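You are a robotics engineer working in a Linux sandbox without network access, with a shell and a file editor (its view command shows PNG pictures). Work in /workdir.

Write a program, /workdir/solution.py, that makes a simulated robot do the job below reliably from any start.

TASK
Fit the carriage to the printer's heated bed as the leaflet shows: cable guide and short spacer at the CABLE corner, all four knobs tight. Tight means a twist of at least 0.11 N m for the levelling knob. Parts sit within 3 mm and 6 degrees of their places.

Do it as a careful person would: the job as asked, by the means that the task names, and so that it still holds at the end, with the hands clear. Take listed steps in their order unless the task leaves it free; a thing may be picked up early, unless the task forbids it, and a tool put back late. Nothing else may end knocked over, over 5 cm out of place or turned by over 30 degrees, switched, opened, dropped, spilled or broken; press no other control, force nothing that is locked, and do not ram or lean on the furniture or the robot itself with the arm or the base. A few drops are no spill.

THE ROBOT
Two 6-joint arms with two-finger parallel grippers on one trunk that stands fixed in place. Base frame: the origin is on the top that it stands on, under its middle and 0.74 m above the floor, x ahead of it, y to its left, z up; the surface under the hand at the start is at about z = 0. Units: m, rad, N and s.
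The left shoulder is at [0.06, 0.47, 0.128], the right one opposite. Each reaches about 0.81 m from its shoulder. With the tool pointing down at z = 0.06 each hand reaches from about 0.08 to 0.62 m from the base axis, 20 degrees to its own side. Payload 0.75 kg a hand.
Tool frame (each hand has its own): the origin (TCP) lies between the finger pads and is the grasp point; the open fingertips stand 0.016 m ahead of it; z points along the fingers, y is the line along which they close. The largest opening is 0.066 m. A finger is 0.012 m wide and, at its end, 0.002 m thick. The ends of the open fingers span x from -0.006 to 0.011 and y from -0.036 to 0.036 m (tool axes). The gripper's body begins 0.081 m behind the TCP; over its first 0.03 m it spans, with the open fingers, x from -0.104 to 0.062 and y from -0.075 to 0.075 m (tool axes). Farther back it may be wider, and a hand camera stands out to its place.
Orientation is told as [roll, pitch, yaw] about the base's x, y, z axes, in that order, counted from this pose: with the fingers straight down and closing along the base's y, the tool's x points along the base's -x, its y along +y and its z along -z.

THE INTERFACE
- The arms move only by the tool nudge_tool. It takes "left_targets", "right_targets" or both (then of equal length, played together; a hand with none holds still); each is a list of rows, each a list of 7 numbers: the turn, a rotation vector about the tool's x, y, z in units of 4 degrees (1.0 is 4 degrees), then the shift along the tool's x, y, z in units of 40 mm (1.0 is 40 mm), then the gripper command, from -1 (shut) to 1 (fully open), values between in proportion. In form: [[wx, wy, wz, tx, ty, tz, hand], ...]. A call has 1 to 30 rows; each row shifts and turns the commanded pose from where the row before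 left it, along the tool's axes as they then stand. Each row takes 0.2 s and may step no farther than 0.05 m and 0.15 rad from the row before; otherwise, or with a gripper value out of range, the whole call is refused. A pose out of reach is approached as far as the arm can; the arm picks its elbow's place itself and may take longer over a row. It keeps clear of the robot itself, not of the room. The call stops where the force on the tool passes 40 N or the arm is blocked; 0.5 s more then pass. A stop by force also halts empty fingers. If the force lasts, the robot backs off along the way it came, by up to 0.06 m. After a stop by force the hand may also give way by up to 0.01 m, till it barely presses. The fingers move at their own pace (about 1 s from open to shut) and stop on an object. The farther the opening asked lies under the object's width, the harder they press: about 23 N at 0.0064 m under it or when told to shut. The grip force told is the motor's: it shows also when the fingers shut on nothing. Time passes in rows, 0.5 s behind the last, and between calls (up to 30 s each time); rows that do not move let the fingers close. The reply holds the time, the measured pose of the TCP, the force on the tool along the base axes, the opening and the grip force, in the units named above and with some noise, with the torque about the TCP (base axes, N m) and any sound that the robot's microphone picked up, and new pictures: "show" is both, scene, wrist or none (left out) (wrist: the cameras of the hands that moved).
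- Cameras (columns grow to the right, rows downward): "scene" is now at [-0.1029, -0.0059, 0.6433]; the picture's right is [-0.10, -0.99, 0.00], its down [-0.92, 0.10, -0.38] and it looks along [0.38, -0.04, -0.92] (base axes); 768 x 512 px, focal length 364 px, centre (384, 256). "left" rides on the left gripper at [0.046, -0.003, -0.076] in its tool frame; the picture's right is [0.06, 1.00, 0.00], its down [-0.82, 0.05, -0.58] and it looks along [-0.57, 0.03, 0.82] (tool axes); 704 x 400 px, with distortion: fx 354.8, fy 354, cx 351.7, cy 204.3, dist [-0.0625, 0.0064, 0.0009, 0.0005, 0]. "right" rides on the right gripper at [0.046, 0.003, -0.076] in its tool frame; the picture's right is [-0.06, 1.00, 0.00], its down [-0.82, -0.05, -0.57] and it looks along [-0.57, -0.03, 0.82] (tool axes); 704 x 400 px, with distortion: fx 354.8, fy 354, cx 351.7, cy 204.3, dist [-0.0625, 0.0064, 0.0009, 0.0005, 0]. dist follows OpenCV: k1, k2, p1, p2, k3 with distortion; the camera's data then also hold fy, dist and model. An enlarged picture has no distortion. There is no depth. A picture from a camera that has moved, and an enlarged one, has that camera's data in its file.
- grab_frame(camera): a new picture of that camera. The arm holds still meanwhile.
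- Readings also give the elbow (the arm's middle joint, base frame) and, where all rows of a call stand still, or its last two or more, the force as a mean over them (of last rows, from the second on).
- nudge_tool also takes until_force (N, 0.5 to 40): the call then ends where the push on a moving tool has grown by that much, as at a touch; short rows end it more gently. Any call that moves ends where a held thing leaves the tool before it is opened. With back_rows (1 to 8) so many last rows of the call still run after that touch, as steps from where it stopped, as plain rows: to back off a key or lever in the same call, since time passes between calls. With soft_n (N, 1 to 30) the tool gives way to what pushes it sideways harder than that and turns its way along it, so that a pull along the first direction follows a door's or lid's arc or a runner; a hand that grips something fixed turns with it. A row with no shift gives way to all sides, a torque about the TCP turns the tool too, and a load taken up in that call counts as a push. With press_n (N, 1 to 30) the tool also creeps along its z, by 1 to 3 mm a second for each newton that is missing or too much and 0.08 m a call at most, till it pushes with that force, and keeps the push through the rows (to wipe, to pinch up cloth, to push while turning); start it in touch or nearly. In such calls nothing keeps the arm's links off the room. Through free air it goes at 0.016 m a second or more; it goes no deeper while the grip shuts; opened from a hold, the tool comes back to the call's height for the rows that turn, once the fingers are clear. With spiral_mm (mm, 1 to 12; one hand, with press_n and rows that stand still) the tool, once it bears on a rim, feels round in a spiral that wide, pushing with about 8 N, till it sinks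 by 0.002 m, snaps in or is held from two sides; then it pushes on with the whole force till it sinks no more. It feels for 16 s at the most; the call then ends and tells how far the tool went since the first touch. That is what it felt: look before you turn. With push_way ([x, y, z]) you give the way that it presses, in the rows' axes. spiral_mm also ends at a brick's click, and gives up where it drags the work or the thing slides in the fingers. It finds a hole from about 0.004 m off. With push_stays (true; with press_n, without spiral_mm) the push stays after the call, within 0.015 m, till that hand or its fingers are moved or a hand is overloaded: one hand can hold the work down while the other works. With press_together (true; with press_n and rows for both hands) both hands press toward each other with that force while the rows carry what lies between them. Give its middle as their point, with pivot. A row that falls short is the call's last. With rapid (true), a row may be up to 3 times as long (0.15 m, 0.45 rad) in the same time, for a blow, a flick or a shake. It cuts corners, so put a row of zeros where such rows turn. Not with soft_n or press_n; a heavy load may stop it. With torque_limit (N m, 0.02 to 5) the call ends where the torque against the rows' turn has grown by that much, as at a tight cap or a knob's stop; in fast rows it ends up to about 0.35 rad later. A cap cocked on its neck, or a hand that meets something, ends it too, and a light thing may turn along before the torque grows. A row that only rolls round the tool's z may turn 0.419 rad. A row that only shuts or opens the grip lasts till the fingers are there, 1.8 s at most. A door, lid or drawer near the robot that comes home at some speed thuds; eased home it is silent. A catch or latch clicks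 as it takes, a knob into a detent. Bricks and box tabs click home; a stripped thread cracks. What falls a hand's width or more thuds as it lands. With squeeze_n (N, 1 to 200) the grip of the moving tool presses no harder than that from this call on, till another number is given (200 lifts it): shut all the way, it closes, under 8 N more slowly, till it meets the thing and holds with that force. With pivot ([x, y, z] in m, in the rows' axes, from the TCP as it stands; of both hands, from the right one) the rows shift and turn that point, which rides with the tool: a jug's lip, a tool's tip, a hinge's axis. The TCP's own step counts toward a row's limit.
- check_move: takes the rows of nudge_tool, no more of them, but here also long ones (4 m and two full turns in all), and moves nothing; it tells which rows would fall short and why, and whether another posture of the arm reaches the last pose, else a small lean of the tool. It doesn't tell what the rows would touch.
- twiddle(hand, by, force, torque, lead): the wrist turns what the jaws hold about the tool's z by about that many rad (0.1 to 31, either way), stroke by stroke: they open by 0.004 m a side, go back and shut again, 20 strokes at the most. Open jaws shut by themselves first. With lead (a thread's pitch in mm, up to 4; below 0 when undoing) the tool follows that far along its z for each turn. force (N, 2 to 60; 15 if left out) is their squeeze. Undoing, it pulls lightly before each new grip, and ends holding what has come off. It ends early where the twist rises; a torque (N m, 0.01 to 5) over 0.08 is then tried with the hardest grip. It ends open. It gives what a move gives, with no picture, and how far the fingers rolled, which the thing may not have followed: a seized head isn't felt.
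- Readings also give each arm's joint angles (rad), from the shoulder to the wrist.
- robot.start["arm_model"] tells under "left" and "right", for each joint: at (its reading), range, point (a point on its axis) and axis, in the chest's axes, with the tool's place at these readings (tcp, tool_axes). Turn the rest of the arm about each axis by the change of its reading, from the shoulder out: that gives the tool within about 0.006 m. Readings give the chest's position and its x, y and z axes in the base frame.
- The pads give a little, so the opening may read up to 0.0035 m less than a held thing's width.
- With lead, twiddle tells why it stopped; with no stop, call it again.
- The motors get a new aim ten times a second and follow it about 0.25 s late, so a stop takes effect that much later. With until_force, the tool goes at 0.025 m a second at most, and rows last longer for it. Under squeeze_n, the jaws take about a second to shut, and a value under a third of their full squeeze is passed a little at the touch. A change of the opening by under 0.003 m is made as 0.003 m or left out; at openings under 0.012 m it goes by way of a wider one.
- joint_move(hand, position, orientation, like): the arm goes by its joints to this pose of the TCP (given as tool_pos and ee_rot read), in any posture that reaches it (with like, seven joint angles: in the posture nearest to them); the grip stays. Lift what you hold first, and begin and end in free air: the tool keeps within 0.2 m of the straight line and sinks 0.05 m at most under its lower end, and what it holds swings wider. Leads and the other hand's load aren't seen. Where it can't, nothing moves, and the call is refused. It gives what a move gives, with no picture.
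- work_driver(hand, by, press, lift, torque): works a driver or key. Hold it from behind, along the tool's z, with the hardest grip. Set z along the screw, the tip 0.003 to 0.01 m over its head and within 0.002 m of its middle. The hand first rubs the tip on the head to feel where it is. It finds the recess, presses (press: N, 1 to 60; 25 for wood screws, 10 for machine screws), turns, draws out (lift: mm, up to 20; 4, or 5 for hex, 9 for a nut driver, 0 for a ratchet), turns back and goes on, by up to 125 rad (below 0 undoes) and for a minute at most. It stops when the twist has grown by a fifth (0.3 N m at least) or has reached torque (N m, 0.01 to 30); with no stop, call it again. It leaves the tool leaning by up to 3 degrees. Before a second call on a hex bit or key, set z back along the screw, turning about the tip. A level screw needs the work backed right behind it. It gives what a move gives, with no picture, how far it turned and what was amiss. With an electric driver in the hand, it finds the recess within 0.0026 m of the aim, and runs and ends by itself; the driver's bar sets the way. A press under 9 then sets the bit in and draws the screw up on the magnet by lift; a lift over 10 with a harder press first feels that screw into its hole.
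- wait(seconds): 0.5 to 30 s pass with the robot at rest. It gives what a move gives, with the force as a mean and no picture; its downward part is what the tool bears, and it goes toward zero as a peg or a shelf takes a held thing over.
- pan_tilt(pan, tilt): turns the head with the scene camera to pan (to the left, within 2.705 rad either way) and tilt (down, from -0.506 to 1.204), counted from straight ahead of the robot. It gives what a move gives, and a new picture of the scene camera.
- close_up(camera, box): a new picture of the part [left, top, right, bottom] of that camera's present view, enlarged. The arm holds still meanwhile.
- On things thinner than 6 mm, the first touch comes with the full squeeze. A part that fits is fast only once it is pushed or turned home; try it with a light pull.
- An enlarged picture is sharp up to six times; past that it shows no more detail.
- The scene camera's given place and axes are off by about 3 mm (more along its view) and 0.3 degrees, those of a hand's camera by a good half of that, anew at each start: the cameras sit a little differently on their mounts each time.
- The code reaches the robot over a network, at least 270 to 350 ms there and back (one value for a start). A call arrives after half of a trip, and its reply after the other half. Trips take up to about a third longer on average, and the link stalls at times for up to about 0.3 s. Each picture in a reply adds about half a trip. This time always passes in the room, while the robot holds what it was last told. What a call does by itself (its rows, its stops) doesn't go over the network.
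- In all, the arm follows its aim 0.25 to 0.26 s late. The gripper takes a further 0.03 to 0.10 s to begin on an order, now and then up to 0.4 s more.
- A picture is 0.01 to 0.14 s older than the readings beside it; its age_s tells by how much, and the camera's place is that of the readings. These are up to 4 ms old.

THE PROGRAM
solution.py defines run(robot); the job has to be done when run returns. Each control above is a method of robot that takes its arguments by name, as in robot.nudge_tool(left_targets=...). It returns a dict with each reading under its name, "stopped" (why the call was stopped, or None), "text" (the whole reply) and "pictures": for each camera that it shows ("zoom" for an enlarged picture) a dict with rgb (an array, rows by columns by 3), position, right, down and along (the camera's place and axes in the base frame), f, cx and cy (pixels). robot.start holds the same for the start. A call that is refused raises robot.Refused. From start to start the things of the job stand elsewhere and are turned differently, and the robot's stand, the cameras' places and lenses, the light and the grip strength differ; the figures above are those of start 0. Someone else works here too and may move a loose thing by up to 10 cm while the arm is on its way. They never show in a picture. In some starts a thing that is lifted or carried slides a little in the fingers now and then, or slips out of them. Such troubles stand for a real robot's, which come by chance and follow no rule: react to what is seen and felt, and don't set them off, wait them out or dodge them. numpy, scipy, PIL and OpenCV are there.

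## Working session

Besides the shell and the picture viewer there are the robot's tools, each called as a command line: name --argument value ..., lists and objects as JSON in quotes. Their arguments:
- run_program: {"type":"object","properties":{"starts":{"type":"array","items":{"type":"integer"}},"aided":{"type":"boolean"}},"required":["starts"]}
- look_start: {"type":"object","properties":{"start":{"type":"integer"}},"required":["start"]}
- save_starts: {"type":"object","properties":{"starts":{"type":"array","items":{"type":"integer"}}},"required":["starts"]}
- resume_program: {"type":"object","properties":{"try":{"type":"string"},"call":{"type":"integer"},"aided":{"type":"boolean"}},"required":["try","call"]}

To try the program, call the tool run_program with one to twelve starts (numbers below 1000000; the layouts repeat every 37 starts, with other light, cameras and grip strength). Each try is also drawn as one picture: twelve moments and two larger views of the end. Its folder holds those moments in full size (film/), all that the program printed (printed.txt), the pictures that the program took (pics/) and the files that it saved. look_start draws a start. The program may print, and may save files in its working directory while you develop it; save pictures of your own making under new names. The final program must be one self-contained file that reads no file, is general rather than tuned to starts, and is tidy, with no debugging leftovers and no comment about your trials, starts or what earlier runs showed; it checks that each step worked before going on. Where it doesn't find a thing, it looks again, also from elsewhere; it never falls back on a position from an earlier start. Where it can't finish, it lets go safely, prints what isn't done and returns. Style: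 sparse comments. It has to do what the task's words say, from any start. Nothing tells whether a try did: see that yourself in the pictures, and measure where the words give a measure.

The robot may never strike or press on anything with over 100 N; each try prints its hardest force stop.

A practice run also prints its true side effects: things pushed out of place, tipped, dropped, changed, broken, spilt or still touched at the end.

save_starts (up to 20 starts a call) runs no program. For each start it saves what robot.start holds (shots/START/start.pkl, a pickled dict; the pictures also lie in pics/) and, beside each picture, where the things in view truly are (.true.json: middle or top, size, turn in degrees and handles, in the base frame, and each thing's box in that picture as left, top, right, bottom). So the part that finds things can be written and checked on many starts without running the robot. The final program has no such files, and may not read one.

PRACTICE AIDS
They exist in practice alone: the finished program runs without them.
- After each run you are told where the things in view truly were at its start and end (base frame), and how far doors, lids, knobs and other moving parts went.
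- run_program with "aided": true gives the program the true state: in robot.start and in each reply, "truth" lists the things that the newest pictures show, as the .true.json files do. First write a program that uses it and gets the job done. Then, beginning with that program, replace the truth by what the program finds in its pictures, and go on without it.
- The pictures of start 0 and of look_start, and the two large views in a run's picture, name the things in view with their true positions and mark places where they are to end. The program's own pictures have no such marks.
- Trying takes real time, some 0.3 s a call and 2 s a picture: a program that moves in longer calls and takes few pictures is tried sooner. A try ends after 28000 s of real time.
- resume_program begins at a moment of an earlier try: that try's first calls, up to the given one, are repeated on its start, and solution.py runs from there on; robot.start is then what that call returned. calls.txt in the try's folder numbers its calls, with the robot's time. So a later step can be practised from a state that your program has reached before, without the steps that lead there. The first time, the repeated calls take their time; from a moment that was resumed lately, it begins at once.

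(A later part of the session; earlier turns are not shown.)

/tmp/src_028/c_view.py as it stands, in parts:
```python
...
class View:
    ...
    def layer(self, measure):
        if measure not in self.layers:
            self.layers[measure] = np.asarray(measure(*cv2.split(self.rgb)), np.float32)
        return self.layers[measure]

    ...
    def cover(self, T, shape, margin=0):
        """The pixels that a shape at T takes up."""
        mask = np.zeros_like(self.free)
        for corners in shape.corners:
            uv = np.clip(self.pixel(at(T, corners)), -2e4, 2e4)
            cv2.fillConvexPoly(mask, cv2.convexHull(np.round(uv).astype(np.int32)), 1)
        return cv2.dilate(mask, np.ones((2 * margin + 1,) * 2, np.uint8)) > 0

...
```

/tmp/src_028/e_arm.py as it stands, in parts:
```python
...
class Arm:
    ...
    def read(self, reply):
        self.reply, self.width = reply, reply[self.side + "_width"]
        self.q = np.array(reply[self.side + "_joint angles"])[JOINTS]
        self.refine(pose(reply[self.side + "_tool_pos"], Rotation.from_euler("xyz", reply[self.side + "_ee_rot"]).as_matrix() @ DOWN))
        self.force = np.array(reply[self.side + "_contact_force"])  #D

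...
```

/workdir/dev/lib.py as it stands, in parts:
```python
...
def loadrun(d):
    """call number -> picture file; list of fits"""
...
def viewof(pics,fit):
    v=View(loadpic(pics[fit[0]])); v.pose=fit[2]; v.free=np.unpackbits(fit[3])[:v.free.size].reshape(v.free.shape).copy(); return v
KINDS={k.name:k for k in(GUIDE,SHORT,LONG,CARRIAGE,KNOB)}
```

```bash
cd /workdir && python3 dev/mont.py /tmp/m1.png 2 1 runs/028_start31/ov/0066_lost0.44.jpg runs/028_start31/ov/0076_lost0.45.jpg runs/028_start31/ov/0159_lost0.41.jpg runs/028_start31/ov/0241_lost0.37.jpg; cat /tmp/w2.py; cat dev/lib.py; cat src/c_view.py
```

```text
exec(open('/workdir/dev/lib.py').read())
rng=np.random.default_rng(1); tiles=[]
def getview(pics,f):
    v=View(loadpic(pics[f[0]])); v.pose=f[2]; v.free=np.unpackbits(f[3])[:v.free.size].reshape(v.free.shape); return v
pics,fits=loadrun('025_start74')
for f in [f for f in fits if f[1].startswith('lost')][:8]:
    v=getview(pics,f); T=pose([0.24,0.02,0.018]+rng.normal(size=3)*[.004,.004,.004],turn(EZ*np.radians(96)))
    t=time.time(); F,m=recognise(v,CARRIAGE,T); print(f[0],f[1],round(m,2),CARRIAGE.middle(F),round(np.degrees(tilt(F)),1),round(np.degrees(heading(F))),round(time.time()-t,1))
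    tiles.append(overlay(v,inv(v.pose)@F,CARRIAGE.shape,330))
for run in sorted(os.listdir('/workdir/runs')):
    if run.startswith('025'):
        pics,fits=loadrun(run); f=[f for f in fits if f[1]=='spot' and f[5][0]=='carriage'][0]
        v=getview(pics,f); T0=v.pose@f[5][1]; out=[]
        for k in range(3):
            T=pose(rng.normal(size=3)*[.012,.012,.005])@T0@pose(axes=turn(rng.normal(size=3)*[.05,.05,.1]))
            F,m=recognise(v,CARRIAGE,T); out.append(f"{m:.2f}/{norm((F-T0)[:3,3])*1e3:.1f}({norm((T-T0)[:2,3])*1e3:.0f})")
        print(run,out)
sheet(tiles,4)
import os
os.environ['OPENBLAS_NUM_THREADS']='1'
import sys,pickle,glob,json,time
exec(''.join(open(f).read() for f in sorted(glob.glob('/workdir/src/[a-y]_*.py'))))
from PIL import Image
np.set_printoptions(precision=3,suppress=True,linewidth=200)
def toolof(r,s): return pose(r[s+'_tool_pos'],Rotation.from_euler('xyz',r[s+'_ee_rot']).as_matrix()@DOWN)
def loadpic(f):
    p=json.load(open(f[:-4]+'.json')); p['rgb']=np.array(Image.open(f).convert('RGB')); return p
def dots(im,uv,c,r=9):
    for u in uv: cv2.circle(im,tuple(np.round(np.clip(u,-1e4,1e4)*8).astype(int)),r,c,-1,cv2.LINE_AA,3)
def overlay(view,T,shape,size=420):
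    p,t,o,ol=shape.seen_from(inv(T)[:3,3]); uv=view.pixel(at(T,p))
    c=(uv.min(0)+uv.max(0))/2; h=np.ptp(uv,axis=0).max()*1.2; k=size/h
    M=np.array([[k,0,size/2-c[0]*k],[0,k,size/2-c[1]*k]])
    im=cv2.warpAffine((255*(view.rgb/255)**.75).astype(np.uint8),M,(size,size),flags=cv2.INTER_CUBIC)
    uv=uv@M[:,:2].T+M[:,2]; dots(im,uv[ol],(255,255,0)); dots(im,uv[~ol],(255,0,255))
    return im
def sheet(tiles,cols,f='/tmp/m1.png'):
    h=max(t.shape[0] for t in tiles); w=max(t.shape[1] for t in tiles)
    W=np.zeros((h*((len(tiles)+cols-1)//cols),w*cols,3),np.uint8)
    for k,t in enumerate(tiles): W[k//cols*h:k//cols*h+t.shape[0],k%cols*w:k%cols*w+t.shape[1]]=t
    Image.fromarray(W).save(f)

def note(*a,**k): pass
def note_reply(*a,**k): pass
def note_view(*a,**k): pass

def loadrun(d):
    """call number -> picture file; list of fits"""
    d='/workdir/runs/'+d
    calls=[l.split() for l in open(d+'/calls.txt')]
    nums=[int(c[0]) for c in calls if c[-1] in('close_up','grab_frame','pan_tilt')]
    fs=sorted((f for f in glob.glob(d+'/pics/*.png') if not os.path.basename(f).startswith('000_')),key=lambda f:int(os.path.basename(f).split('_')[0]))
    pics=dict(zip(nums[::-1],fs[::-1])); fits=[]
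    with open(d+'/fits.pkl','rb') as f:
        while True:
            try: fits.append(pickle.load(f))
            except EOFError: break
    return pics,fits
def viewof(pics,fit):
    v=View(loadpic(pics[fit[0]])); v.pose=fit[2]; v.free=np.unpackbits(fit[3])[:v.free.size].reshape(v.free.shape).copy(); return v
KINDS={k.name:k for k in(GUIDE,SHORT,LONG,CARRIAGE,KNOB)}

# ---------------------------------------------------------------- pictures

class View:
    """A picture with its camera; points are given in the camera's axes."""

    def __init__(self, picture):
        self.rgb = cv2.GaussianBlur(np.asarray(picture["rgb"], np.float32), (0, 0), 0.7)
        axes = np.array([picture["right"], picture["down"], picture["along"]]).T
        self.pose = pose(picture["position"], turn(turn_of(axes)))
        self.f = np.array([picture["f"], picture.get("fy", picture["f"])])
        self.c = np.array([picture["cx"], picture["cy"]]) - 0.5
        self.k = np.array(picture.get("dist", np.zeros(5)), float)
        self.size = np.array(self.rgb.shape[1::-1])
        self.free = np.zeros(self.rgb.shape[:2], np.uint8)
        self.free[2:-2, 2:-2] = 1
        self.layers = {}

    def layer(self, measure):
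        if measure not in self.layers:
            self.layers[measure] = np.asarray(measure(*cv2.split(self.rgb)), np.float32)
        return self.layers[measure]

    def pixel(self, X):
        x = X[..., :2] / np.maximum(X[..., 2:], 0.005)
        r2 = np.minimum((x ** 2).sum(-1, keepdims=True), 2.5)
        a, b, k = x[..., :1], x[..., 1:], self.k
        skew = np.concatenate([2 * k[2] * a * b + k[3] * (r2 + 2 * a * a), k[2] * (r2 + 2 * b * b) + 2 * k[3] * a * b], -1)
        return (x * (1 + k[0] * r2 + k[1] * r2 * r2) + skew) * self.f + self.c

    def ground(self, uv, z):
        """Where the rays through these pixels meet the level z, in the base frame."""
        uv = np.asarray(uv, float)
        X = np.concatenate([(uv - self.c) / self.f, np.ones_like(uv[..., :1])], -1)
        for _ in range(6):
            X[..., :2] += (uv - self.pixel(X)) / self.f
        ray = X @ self.pose[:3, :3].T
        return self.pose[:3, 3] + ray * (z - self.pose[2, 3]) / np.minimum(ray[..., 2:], -0.05)

    def cover(self, T, shape, margin=0):
        """The pixels that a shape at T takes up."""
        mask = np.zeros_like(self.free)
        for corners in shape.corners:
            uv = np.clip(self.pixel(at(T, corners)), -2e4, 2e4)
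            cv2.fillConvexPoly(mask, cv2.convexHull(np.round(uv).astype(np.int32)), 1)
        return cv2.dilate(mask, np.ones((2 * margin + 1,) * 2, np.uint8)) > 0

    def hide(self, T, shape, margin=7):
        self.free = self.free & ~self.cover(T, shape, margin)


def sample(image, uv):
    flat = uv.reshape(len(uv), -1, 2).astype(np.float32)
    found = cv2.remap(image, flat[..., 0], flat[..., 1], cv2.INTER_LINEAR, borderMode=cv2.BORDER_REPLICATE)
    return found.reshape(uv.shape[:-1] + image.shape[2:])


def ramp(value, low, high):
    return np.clip((value - low) / (high - low), 0, 1)


def light(r, g, b):
    return np.log((r + g + b) / 3 + 15)


def slope(r, g, b):
    image = cv2.GaussianBlur(light(r, g, b), (0, 0), 1.2)
    return np.dstack([cv2.Sobel(image, cv2.CV_32F, 1, 0), cv2.Sobel(image, cv2.CV_32F, 0, 1)]) / 8


def colour(r, g, b):
    return np.dstack([r, g, b]) / 100


def cool(r, g, b):
    """1 on grey, blue or black things, 0 on wood."""
    return ramp((r - b) / (r + g + b + 60), 0.10, -0.015)


def teal(r, g, b):
    return ramp((g - r) / (r + g + 25), 0.06, 0.19)


def reddish(r, g, b):
    return ramp((r - g) / (r + g + 25), 0.12, 0.30)


# ---------------------------------------------------------------- fitting shapes to pictures

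PLAY = [0.0005, 0.0005, 0.003]  # of the carriage on its screws, in x, y and yaw


def across(view, T, points, tangents, outward):
    """Edge points that lie in the picture, with their pixels, outward normals and pixels per metre."""
    X = at(T, points)
    uv = view.pixel(X)
    along = unit(view.pixel(at(T, points + tangents * 1e-4)) - uv)
    normal = np.c_[along[:, 1], -along[:, 0]]
    scale = ((view.pixel(at(T, points + outward * 1e-4)) - uv) * normal).sum(1) * 1e4
    keep = (X[:, 2] > 0.03) & (norm(X[:, :2]) < 1.45 * X[:, 2]) & ((uv > 0) & (uv < view.size - 1)).all(1)
    keep[keep] = view.free[uv[keep, 1].astype(int), uv[keep, 0].astype(int)] > 0
    return points[keep], uv[keep], (normal * np.where(scale < 0, -1, 1)[:, None])[keep], abs(scale[keep])


def profiles(view, image, uv, normal, offsets, spread):
    line = uv[:, None] + normal[:, None] * offsets[..., None]
    side = np.c_[-normal[:, 1], normal[:, 0]][:, None] * spread
    return sum(sample(image, line + k * side) for k in (-1, 0, 1)) / 3, sample(view.free, line)


def find_edges(view, T, edges, measure, reach, width, least, ridge=False, innermost=False):
    """Rows of (point, normal, pixel found, weight) for steps down, ridges or, in colour, any steps."""
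    points, uv, normal, _ = across(view, T, *edges)
    if not len(points):
        return np.zeros((0, 8))
    step = max(0.5, width / 4)
    half, span = round(width / step), int(reach / step) + 1
    values, free = profiles(view, view.layer(measure), uv, normal, np.arange(-span - half, span + half + 1) * step, 1.5)
    x = np.linspace(-2.2, 2.2, 2 * half + 1)
    kernel = (1 - 2 * x * x) * np.exp(-x * x) if ridge else -x * np.exp(-x * x / 2)
    kernel -= kernel.mean()
    windows = np.lib.stride_tricks.sliding_window_view
    answer = windows(values, len(x), axis=1) @ (kernel / kernel[kernel > 0].sum())
    answer = (norm(answer) if answer.ndim == 3 else answer) * windows(free, len(x), axis=1).min(2)
    peaks = answer[:, 1:-1] * (answer[:, 1:-1] >= answer[:, :-2]) * (answer[:, 1:-1] > answer[:, 2:])
    if innermost:
        i = (peaks > np.maximum(least, 0.3 * peaks.max(1, keepdims=True))).argmax(1)
    else:
        i = (peaks / (1 + (np.arange(1 - span, span) / span) ** 2)).argmax(1)
    left, top, right = (answer[np.arange(len(i)), i + k] for k in range(3))
    shift = (i + 1 - span + 0.5 * (left - right) / np.minimum(left - 2 * top + right, -1e-9)) * step
    good = (top >= np.maximum(left, right)) & (np.minimum(left, right) > 0) & (top > least)
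    return np.c_[points, normal, uv + normal * np.where(good, shift, 0)[:, None], good * np.minimum(top / least / 2, 1)]


def misses(view, T, rows):
    return ((rows[:, 5:7] - view.pixel(at(T, rows[:, :3]))) * rows[:, 3:5]).sum(1)


def agreement(view, T, rows, pixels):
    """The share of the edge points that were found where the pose puts them."""
    return ((abs(misses(view, T, rows)) < pixels) & (rows[:, 7] > 0)).sum() / (len(rows) + 5)


def adjust(view, T, rows, noise, guess, doubt, pivot, loose=0):
    """Robust pose from edge rows, held toward a guess that may be off by doubt (m, rad, and m in height if less) about the pivot.

    The last rows, as many as loose, belong to a part with some play in the plane and are shifted by it."""
    stiff = np.diag(1 / np.r_[np.repeat(doubt[:2], 3), PLAY] ** 2)
    for height in doubt[2:]:
        stiff[:3, :3] += np.outer(guess[:3, 2], guess[:3, 2]) / height ** 2
    about, play = pose(pivot), np.zeros(3)
    flat = np.stack(np.broadcast_arrays(EX, EY, np.cross(EZ, rows[:, :3])), 2)
    flat[:len(rows) - loose] = 0
    for _ in range(3):
        X = at(T, rows[:, :3])
        uv = view.pixel(X)
        slope = np.stack([((view.pixel(X + e * 1e-5) - uv) * rows[:, 3:5]).sum(1) * 1e5 for e in np.eye(3)], 1)
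        J = np.c_[slope, np.cross(X - pivot, slope), np.einsum("ij,ijk->ik", slope @ T[:3, :3], flat)]
        miss = ((rows[:, 5:7] - uv) * rows[:, 3:5]).sum(1)
        weight = rows[:, 7] / (noise * (1 + (miss / noise) ** 2)) ** 2
        off = np.r_[twist_of(inv(about) @ T @ inv(guess) @ about), play]
        change = np.linalg.solve(J.T @ (J * weight[:, None]) + stiff, J.T @ (weight * miss) - stiff @ off)
        T, play = nudged(about, change[:6]) @ inv(about) @ T, play + change[6:]
        rows[:, :3] += flat @ change[6:]
    return T


def fit_part(view, kind, guess, reach, doubt, tinted=True):
    """Pose of a part in the camera's axes, sought within reach (m) of the guess, and how well it agrees."""
    T, pivot = guess, at(guess, kind.face.middle)
    scale = view.f[0] / pivot[2]
    finest = max(3, 0.5 * MM * scale)
    for span in [s for s in reach * scale * 0.62 ** np.arange(8) if s > finest] + [finest, finest]:
        *edges, outline = kind.face.seen_from(inv(T)[:3, 3])
        rim = [e[outline] for e in edges]
        coarse = span > 1.7 * finest
        if kind.face is not kind.shape:
            rows = find_edges(view, T, rim, colour, span, 2.5, 0.07, innermost=True)
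        elif tinted:
            rows = find_edges(view, T, rim, kind.tint, span, max(3, span / 3), 0.2)
        else:
            rows = find_edges(view, T, edges, colour, span, max(3, span / 4), 0.07)
        if not coarse:
            rows[:, 7] *= 0.15 if kind.face is kind.shape else 1
            fine = find_edges(view, T, edges, colour, span, 2.5, 0.05)
            rows = np.vstack([rows, fine])
        T = adjust(view, T, rows, span / 3, guess, doubt, pivot)
    return T, agreement(view, T, fine, finest * 0.5)


def overlap(view, kind, T):
    """How well the part's colour fills its outline, and only that."""
    inside = view.cover(T, kind.shape)
    near = view.cover(T, kind.shape, round(4 * MM * view.f[0] / T[2, 3])) & (view.free > 0)
    tint = view.layer(kind.tint)[near]
    return tint[inside[near]].sum() / (np.maximum(tint, inside[near]).sum() + 1)


def likeness(view, kind, T, shifts):
    """How much the picture's edges run like those of the part at T, for each of these shifts."""
    points, _, normal, _ = across(view, T, *kind.face.seen_from(inv(T)[:3, 3])[:3])
    if len(points) < 40:
        return np.zeros(len(shifts))
    uv = view.pixel(at(T, points) + shifts[:, None])
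    found = sample(view.layer(slope), uv)
    strength = norm(found) ** 2
    return (sample(view.free, uv) * (2 * (found * normal).sum(-1) ** 2 - strength) / (strength + 0.007 ** 2)).mean(1)
```

View /tmp/m1.png

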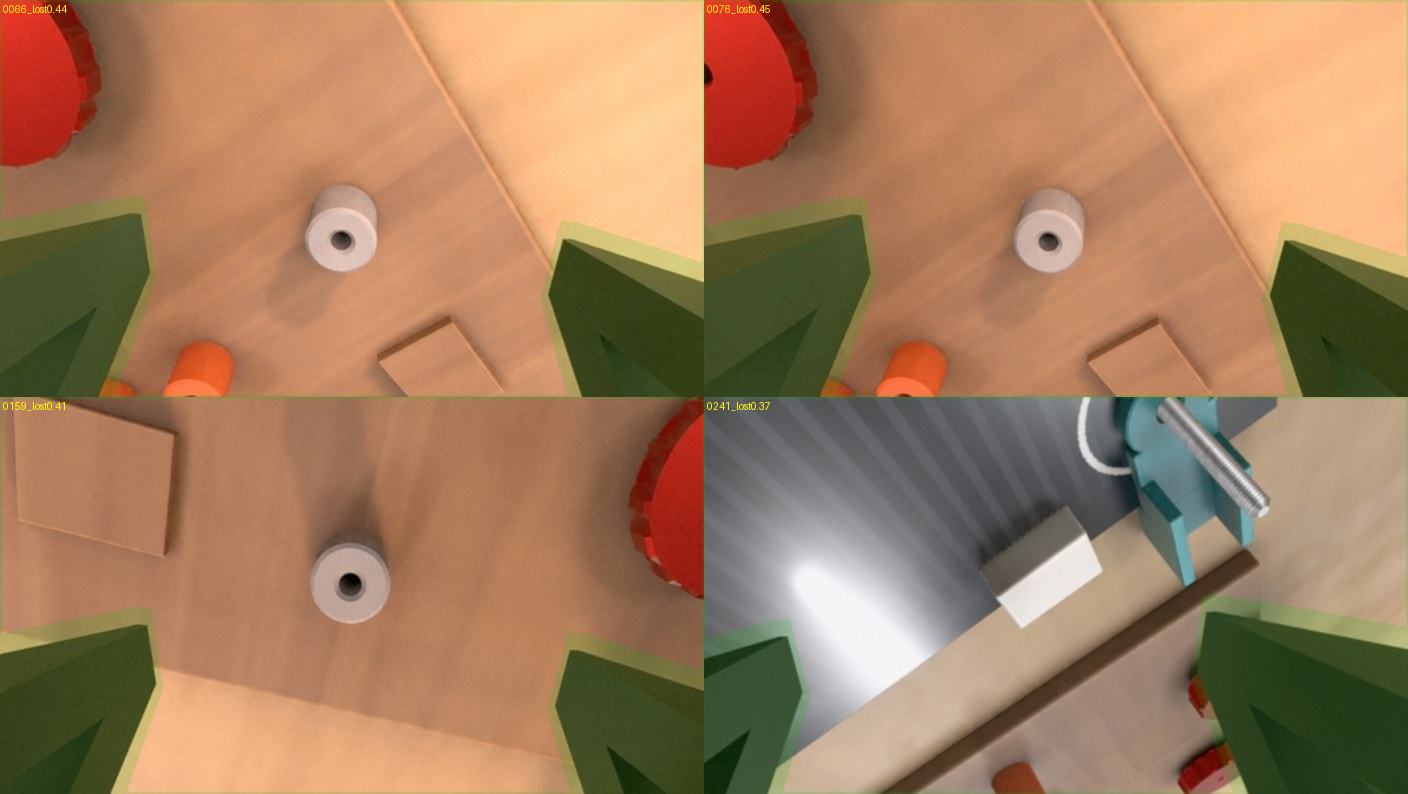

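```bash
cd /workdir && ls shots | wc -l && ls shots | tr '\n' ' ' && cat > /tmp/c1.py <<'E'
exec(open('/workdir/dev/lib.py').read())
def warm(r,g,b): return (r-b)/(r+g+b+60)
def rg(r,g,b): return (r-g)/(r+g+25)
rows=[]
for run in sorted(os.listdir('/workdir/runs')):
    if run[:3] not in('019','024','025','028'): continue
    try: pics,fits=loadrun(run)
    except Exception as e: continue
    out=[]
    for name in('short spacer','carriage'):
        fs=[f for f in fits if f[1]=='spot' and f[5][0]==name]
        if not fs: continue
        f=fs[0]; v=viewof(pics,f); K=KINDS[name]; T=f[5][1]
        ins=v.cover(T,K.shape)&(v.free>0); near=v.cover(T,K.shape,25)&~v.cover(T,K.shape,5)&(v.free>0)
        w=v.layer(warm)
        out.append(f"{name[:5]} in {np.median(w[ins]):.3f} around {np.median(w[near]):.3f} pic {np.percentile(w[v.free>0],60):.3f}")
    print(run,out)
pics,fits=loadrun('028_start31')
f=[f for f in fits if f[1].startswith('lost')][0]; v=viewof(pics,f); w=v.layer(warm)
print(w[255,330],w[200,342],w[240,280],np.percentile(w[v.free>0],60))
E
python3 /tmp/c1.py; cat src/d_models.py | head -120
```

```text
20
0 1 10 11 12 13 14 15 16 17 18 19 2 3 4 5 6 7 8 9 019_start20 ['short in -0.045 around 0.111 pic 0.119', 'carri in -0.042 around 0.093 pic 0.100']
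019_start21 ['short in -0.016 around 0.139 pic 0.146', 'carri in -0.010 around 0.131 pic 0.137']
019_start22 ['short in -0.052 around 0.108 pic 0.113', 'carri in -0.017 around 0.123 pic 0.108']
019_start23 ['short in -0.059 around 0.096 pic 0.104', 'carri in -0.032 around 0.119 pic 0.131']
019_start24 ['short in -0.043 around 0.116 pic 0.128', 'carri in -0.028 around 0.123 pic 0.126']
019_start25 ['short in -0.043 around 0.116 pic 0.122', 'carri in -0.002 around 0.148 pic 0.155']
019_start26 ['short in -0.031 around 0.124 pic 0.133', 'carri in -0.040 around 0.109 pic 0.114']
019_start40 ['short in -0.046 around 0.108 pic 0.119', 'carri in -0.034 around 0.108 pic 0.115']
019_start41 ['short in -0.059 around 0.101 pic 0.105', 'carri in -0.028 around 0.113 pic 0.118']
019_start51 ['short in -0.002 around 0.167 pic 0.162', 'carri in -0.021 around 0.142 pic 0.151']
019_start75 ['short in -0.063 around 0.096 pic 0.104', 'carri in -0.022 around 0.127 pic 0.136']
019_start79 ['short in -0.048 around 0.092 pic 0.106', 'carri in -0.025 around 0.127 pic 0.130']
024_start112 ['short in -0.037 around 0.123 pic 0.131', 'carri in -0.009 around 0.133 pic 0.142']
024_start115 ['short in -0.031 around 0.129 pic 0.134', 'carri in -0.026 around 0.114 pic 0.120']
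024_start116 ['short in 0.028 around 0.175 pic 0.185', 'carri in -0.022 around 0.134 pic 0.142']
024_start43 ['short in -0.010 around 0.144 pic 0.161', 'carri in -0.003 around 0.143 pic 0.152']
024_start44 ['short in -0.082 around 0.080 pic 0.083', 'carri in -0.061 around 0.081 pic 0.087']
024_start46 ['short in -0.034 around 0.125 pic 0.132', 'carri in -0.029 around 0.107 pic 0.110']
024_start48 ['short in 0.008 around 0.165 pic 0.178', 'carri in -0.005 around 0.167 pic 0.168']
024_start52 ['short in -0.028 around 0.131 pic 0.148', 'carri in -0.013 around 0.133 pic 0.129']
024_start55 ['short in -0.057 around 0.097 pic 0.105', 'carri in -0.039 around 0.095 pic 0.100']
024_start57 ['short in -0.075 around 0.085 pic 0.090', 'carri in -0.028 around 0.111 pic 0.118']
024_start78 ['short in -0.045 around 0.108 pic 0.118', 'carri in -0.031 around 0.112 pic 0.116']
024_start88 ['short in -0.044 around 0.118 pic 0.121', 'carri in -0.018 around 0.131 pic 0.134']
025_start125 ['short in -0.052 around 0.113 pic 0.117', 'carri in -0.026 around 0.123 pic 0.132']
025_start39 ['short in -0.037 around 0.117 pic 0.114', 'carri in -0.036 around 0.118 pic 0.124']
025_start45 ['short in -0.072 around 0.086 pic 0.095', 'carri in -0.035 around 0.109 pic 0.115']
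025_start47 ['short in -0.033 around 0.132 pic 0.140', 'carri in -0.004 around 0.129 pic 0.132']
025_start50 ['short in -0.046 around 0.115 pic 0.123', 'carri in -0.025 around 0.134 pic 0.133']
025_start53 ['short in -0.007 around 0.145 pic 0.158', 'carri in -0.026 around 0.096 pic 0.087']
025_start54 ['short in -0.059 around 0.097 pic 0.106', 'carri in -0.048 around 0.093 pic 0.098']
025_start56 ['short in -0.033 around 0.126 pic 0.130', 'carri in -0.011 around 0.144 pic 0.156']
025_start58 ['short in -0.055 around 0.103 pic 0.108', 'carri in -0.033 around 0.112 pic 0.117']
025_start74 ['short in -0.051 around 0.110 pic 0.119', 'carri in -0.042 around 0.109 pic 0.114']
025_start77 ['short in -0.042 around 0.122 pic 0.132', 'carri in -0.023 around 0.130 pic 0.132']
025_start86 ['short in -0.038 around 0.120 pic 0.127', 'carri in -0.031 around 0.113 pic 0.113']
028_start27 ['short in -0.079 around 0.089 pic 0.093', 'carri in -0.039 around 0.099 pic 0.104']
028_start28 ['short in -0.054 around 0.106 pic 0.110', 'carri in -0.035 around 0.110 pic 0.111']
028_start29 ['short in -0.084 around 0.071 pic 0.085', 'carri in -0.047 around 0.103 pic 0.113']
028_start30 ['short in -0.046 around 0.121 pic 0.128', 'carri in -0.026 around 0.122 pic 0.127']
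028_start31 []
028_start32 ['short in -0.056 around 0.097 pic 0.108', 'carri in -0.040 around 0.093 pic 0.092']
028_start33 ['short in -0.063 around 0.102 pic 0.109', 'carri in -0.055 around 0.085 pic 0.087']
028_start34 ['short in -0.067 around 0.091 pic 0.099', 'carri in -0.034 around 0.117 pic 0.120']
028_start35 ['short in -0.027 around 0.125 pic 0.137', 'carri in -0.008 around 0.130 pic 0.138']
028_start36 ['short in -0.034 around 0.122 pic 0.133', 'carri in -0.047 around 0.097 pic 0.096']
028_start59 ['short in -0.022 around 0.134 pic 0.142', 'carri in -0.000 around 0.123 pic 0.104']
028_start60 ['short in -0.060 around 0.097 pic 0.102', 'carri in -0.032 around 0.119 pic 0.128']
0.078926355 0.13623391 0.25807554 0.25083315

# ---------------------------------------------------------------- the things of the job

class Kind:
    """A kind of part: its shape, its colour, the merit of a sure find, how it is gripped, and the face whose edges are fitted."""

    def __init__(self, name, shape, tint, sure, width, grip, face=None, period=0):
        self.name, self.shape, self.tint, self.sure, self.face = name, shape, tint, sure, face or shape
        self.width, self.grip, self.period = width * MM, np.array(grip) * MM, period

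    def middle(self, T):
        return at(T, self.shape.middle)

    def bottom(self, T):
        return at(T, self.shape.hull)[:, 2].min()


def spacer_shape(height):
    solids = [disc(7.3, 0, 0.6, top=8), disc(8, 0.6, height - 0.9), disc(8, height - 0.9, height, top=7.3)]
    return Shape(solids, [circle(3.2, height), circle(2.4, height - 1.1)])


def carriage_shape():
    solids, rims = [box(-35.9, 35.9, -51.8, 51.8, 0, 4), box(-8.8, 8.8, -21.4, 21.4, 2, 19.5)], [box(-9.1, 9.1, -21.8, 21.8, 4, 4)[0]]
    for i, j in CORNERS:
        arm = np.array([[21.3, 51.8], [35.9, 34.7], [79.5, 69.3], [70.3, 80.9]]) * [i, j]
        wheel = dict(x=22.6 * i, y=39.1 * j, sides=24)
        solids += [slab(arm[::i * j], 0, 4), disc(9, 0, 4, 75 * i, 75 * j, sides=24),
                   disc(11.9, 10, 14, **wheel), disc(11.9, 14, 17.1, top=9, **wheel)]
        rims += [circle(3.5, 4, 75 * i, 75 * j), circle(3.5, 18.9, 22.6 * i, 39.1 * j)]
    return Shape(solids, rims, 2.5)


CORNERS = [(-1, 1), (1, 1), (1, -1), (-1, -1)]  # in the bed's axes, the CABLE corner first
SCREWS = [np.array([i, j, 0]) * 0.075 for i, j in CORNERS]
BED_TOP, SCREW_TIP = 0.004, 0.038
STRIPE = 0.005335
BED = Shape([box(-100, 100, -100, 100, 0, 4)], step=50)
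FITTINGS = Shape([box(-56, -30, 83, 102, 0, 14)] + [disc(3, 4, 39, 75 * i, 75 * j, sides=6) for i, j in CORNERS], step=50)
GUIDE = Kind("cable guide", Shape([disc(9, 0.1, 3.7), box(-8.9, 8.9, 5.1, 27, 0.1, 3.7), box(-8.9, 8.9, 25.7, 39.9, -3.9, 3.7),
                                   box(-8.9, -6.2, 14.2, 39.9, 3, 14.8), box(6.2, 8.9, 14.2, 39.9, 3, 14.8)], [circle(2.3, 3.6)]),
             teal, 0.62, 18, (0, 21, 3), period=2 * np.pi)
SHORT = Kind("short spacer", spacer_shape(14), cool, 0.84, 16, (0, 0, 3.5))
LONG = Kind("long spacer", spacer_shape(18), reddish, 0.8, 16, (0, 0, 4.5))
CARRIAGE = Kind("carriage", carriage_shape(), cool, 0.75, 18, (0, 0, 7.5), period=np.pi)
KNOB = Kind("knob", Shape([disc(19.6, 5.5, 14, top=19), disc(8, 0, 6)]), reddish, 0.85, 40, (0, 0, 4),
            Shape([disc(18.8, 13.9, 14, sides=48)], [circle(2.05, 13.3), circle(2.8, 14)], 2.5))
SPACERS = SHORT, LONG


def on_bed(x, y, outward):
    outward = np.broadcast_to(outward, (len(x), 3))
    return np.c_[x, y, np.full(len(x), BED_TOP)], np.cross(EZ, outward), outward


def bed_rim():
    along = np.linspace(-0.098, 0.098, 80)
    sides = [[e @ turn(EZ * k * np.pi / 2) for e in on_bed(along, 0 * along + 0.1, EY)] for k in range(4)]
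    return [np.vstack(e) for e in zip(*sides)]


def bed_stripes():
    x, y = (g.ravel() for g in np.meshgrid(-0.08765 + STRIPE * np.arange(34), np.linspace(-0.082, 0.082, 25)))
    plain = ~((abs(x) < 0.05) & (y < -0.052)) & ~((x < -0.045) & (y > 0.04))
    return on_bed(x[plain], y[plain], EX)


def bed_ring():
    out = disc(1, 0, 0, sides=40)[0]
    return on_bed(-0.0752 + 0.01545 * out[:, 0], 0.0752 + 0.01545 * out[:, 1], out)


RIM, STRIPES, RING = bed_rim(), bed_stripes(), bed_ring()
RIMS = [[e[abs(RIM[2][:, k]) > 0.5] for e in RIM] for k in (0, 1)]


def blue(r, g, b):
    return (b - r) / (np.median(r + g + b) / 3 + 20)


def find_stripes(view, T):
    points, uv, normal, scale = across(view, T, *STRIPES)
    period = scale * STRIPE
    if not len(points):
        return np.zeros((0, 8))
    s = np.linspace(-1, 1, 24, endpoint=False) + 1 / 24
    window = np.cos(s * np.pi / 2) ** 2 / 12
    values, free = profiles(view, view.layer(light), uv, normal, s * period[:, None], 3)
    values = values - (values @ window)[:, None] - np.outer(values @ (window * s), s) / (window @ s ** 2)
    wave = values @ (window * np.exp(2j * np.pi * s))
    purity = 2 * abs(wave) ** 2 / (values ** 2 @ window + 1e-9)
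    found = uv + normal * (np.angle(wave) / (2 * np.pi) * period)[:, None]
    return np.c_[points, normal, found, purity * (purity > 0.5)][(free.min(1) > 0) & (period > 6)]


def rim_contrast(view, T):
    inner, outer = (view.pixel(at(T, RIM[0] + side * RIM[2])) for side in (-0.007, 0.007))
    seen = sample(view.free, inner) & sample(view.free, outer)
    return (sample(view.layer(cool), inner) - sample(view.layer(cool), outer)) @ seen / (seen.sum() + 30)


def fit_bed(view, guess, reach, doubt, pivot, load=()):
    """Pose of the loaded bed in the camera's axes, and how well its rim in x and y, stripes, ring and carriage agree."""
    T, free = guess, view.free
    scale = view.f[0] / abs(inv(T)[2, 3])
    finest = max(2.5, 0.7 * MM * scale)
    for span in [s for s in reach * scale * 0.6 ** np.arange(9) if s > 1.3 * finest] + [1.3 * finest, finest, finest]:
        coarse, width = span > 1.3 * finest, max(3, span / 4)
        stripes = ring = carriage = np.zeros((0, 8))
        for kind, seat in load[::-1]:
            if kind is CARRIAGE:
                carriage = find_edges(view, T @ seat, kind.shape.seen_from(inv(T @ seat)[:3, 3])[:3], colour, span, width, 0.05)
                carriage[:, :3] = at(seat, carriage[:, :3])
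            view.hide(T @ seat, kind.shape, 6)
        if span < 3 * finest:
            view.hide(T, FITTINGS, 2)
        rims = [find_edges(view, T, rim, cool if coarse else blue, span, width, 0.2 if coarse else 0.08) for rim in RIMS]
        if not coarse:
            stripes, ring = find_stripes(view, T), find_edges(view, T, RING, light, span, max(3, 2.2 * MM * scale), 0.15, ridge=True)
        sets = rims + [stripes, ring, carriage]
```

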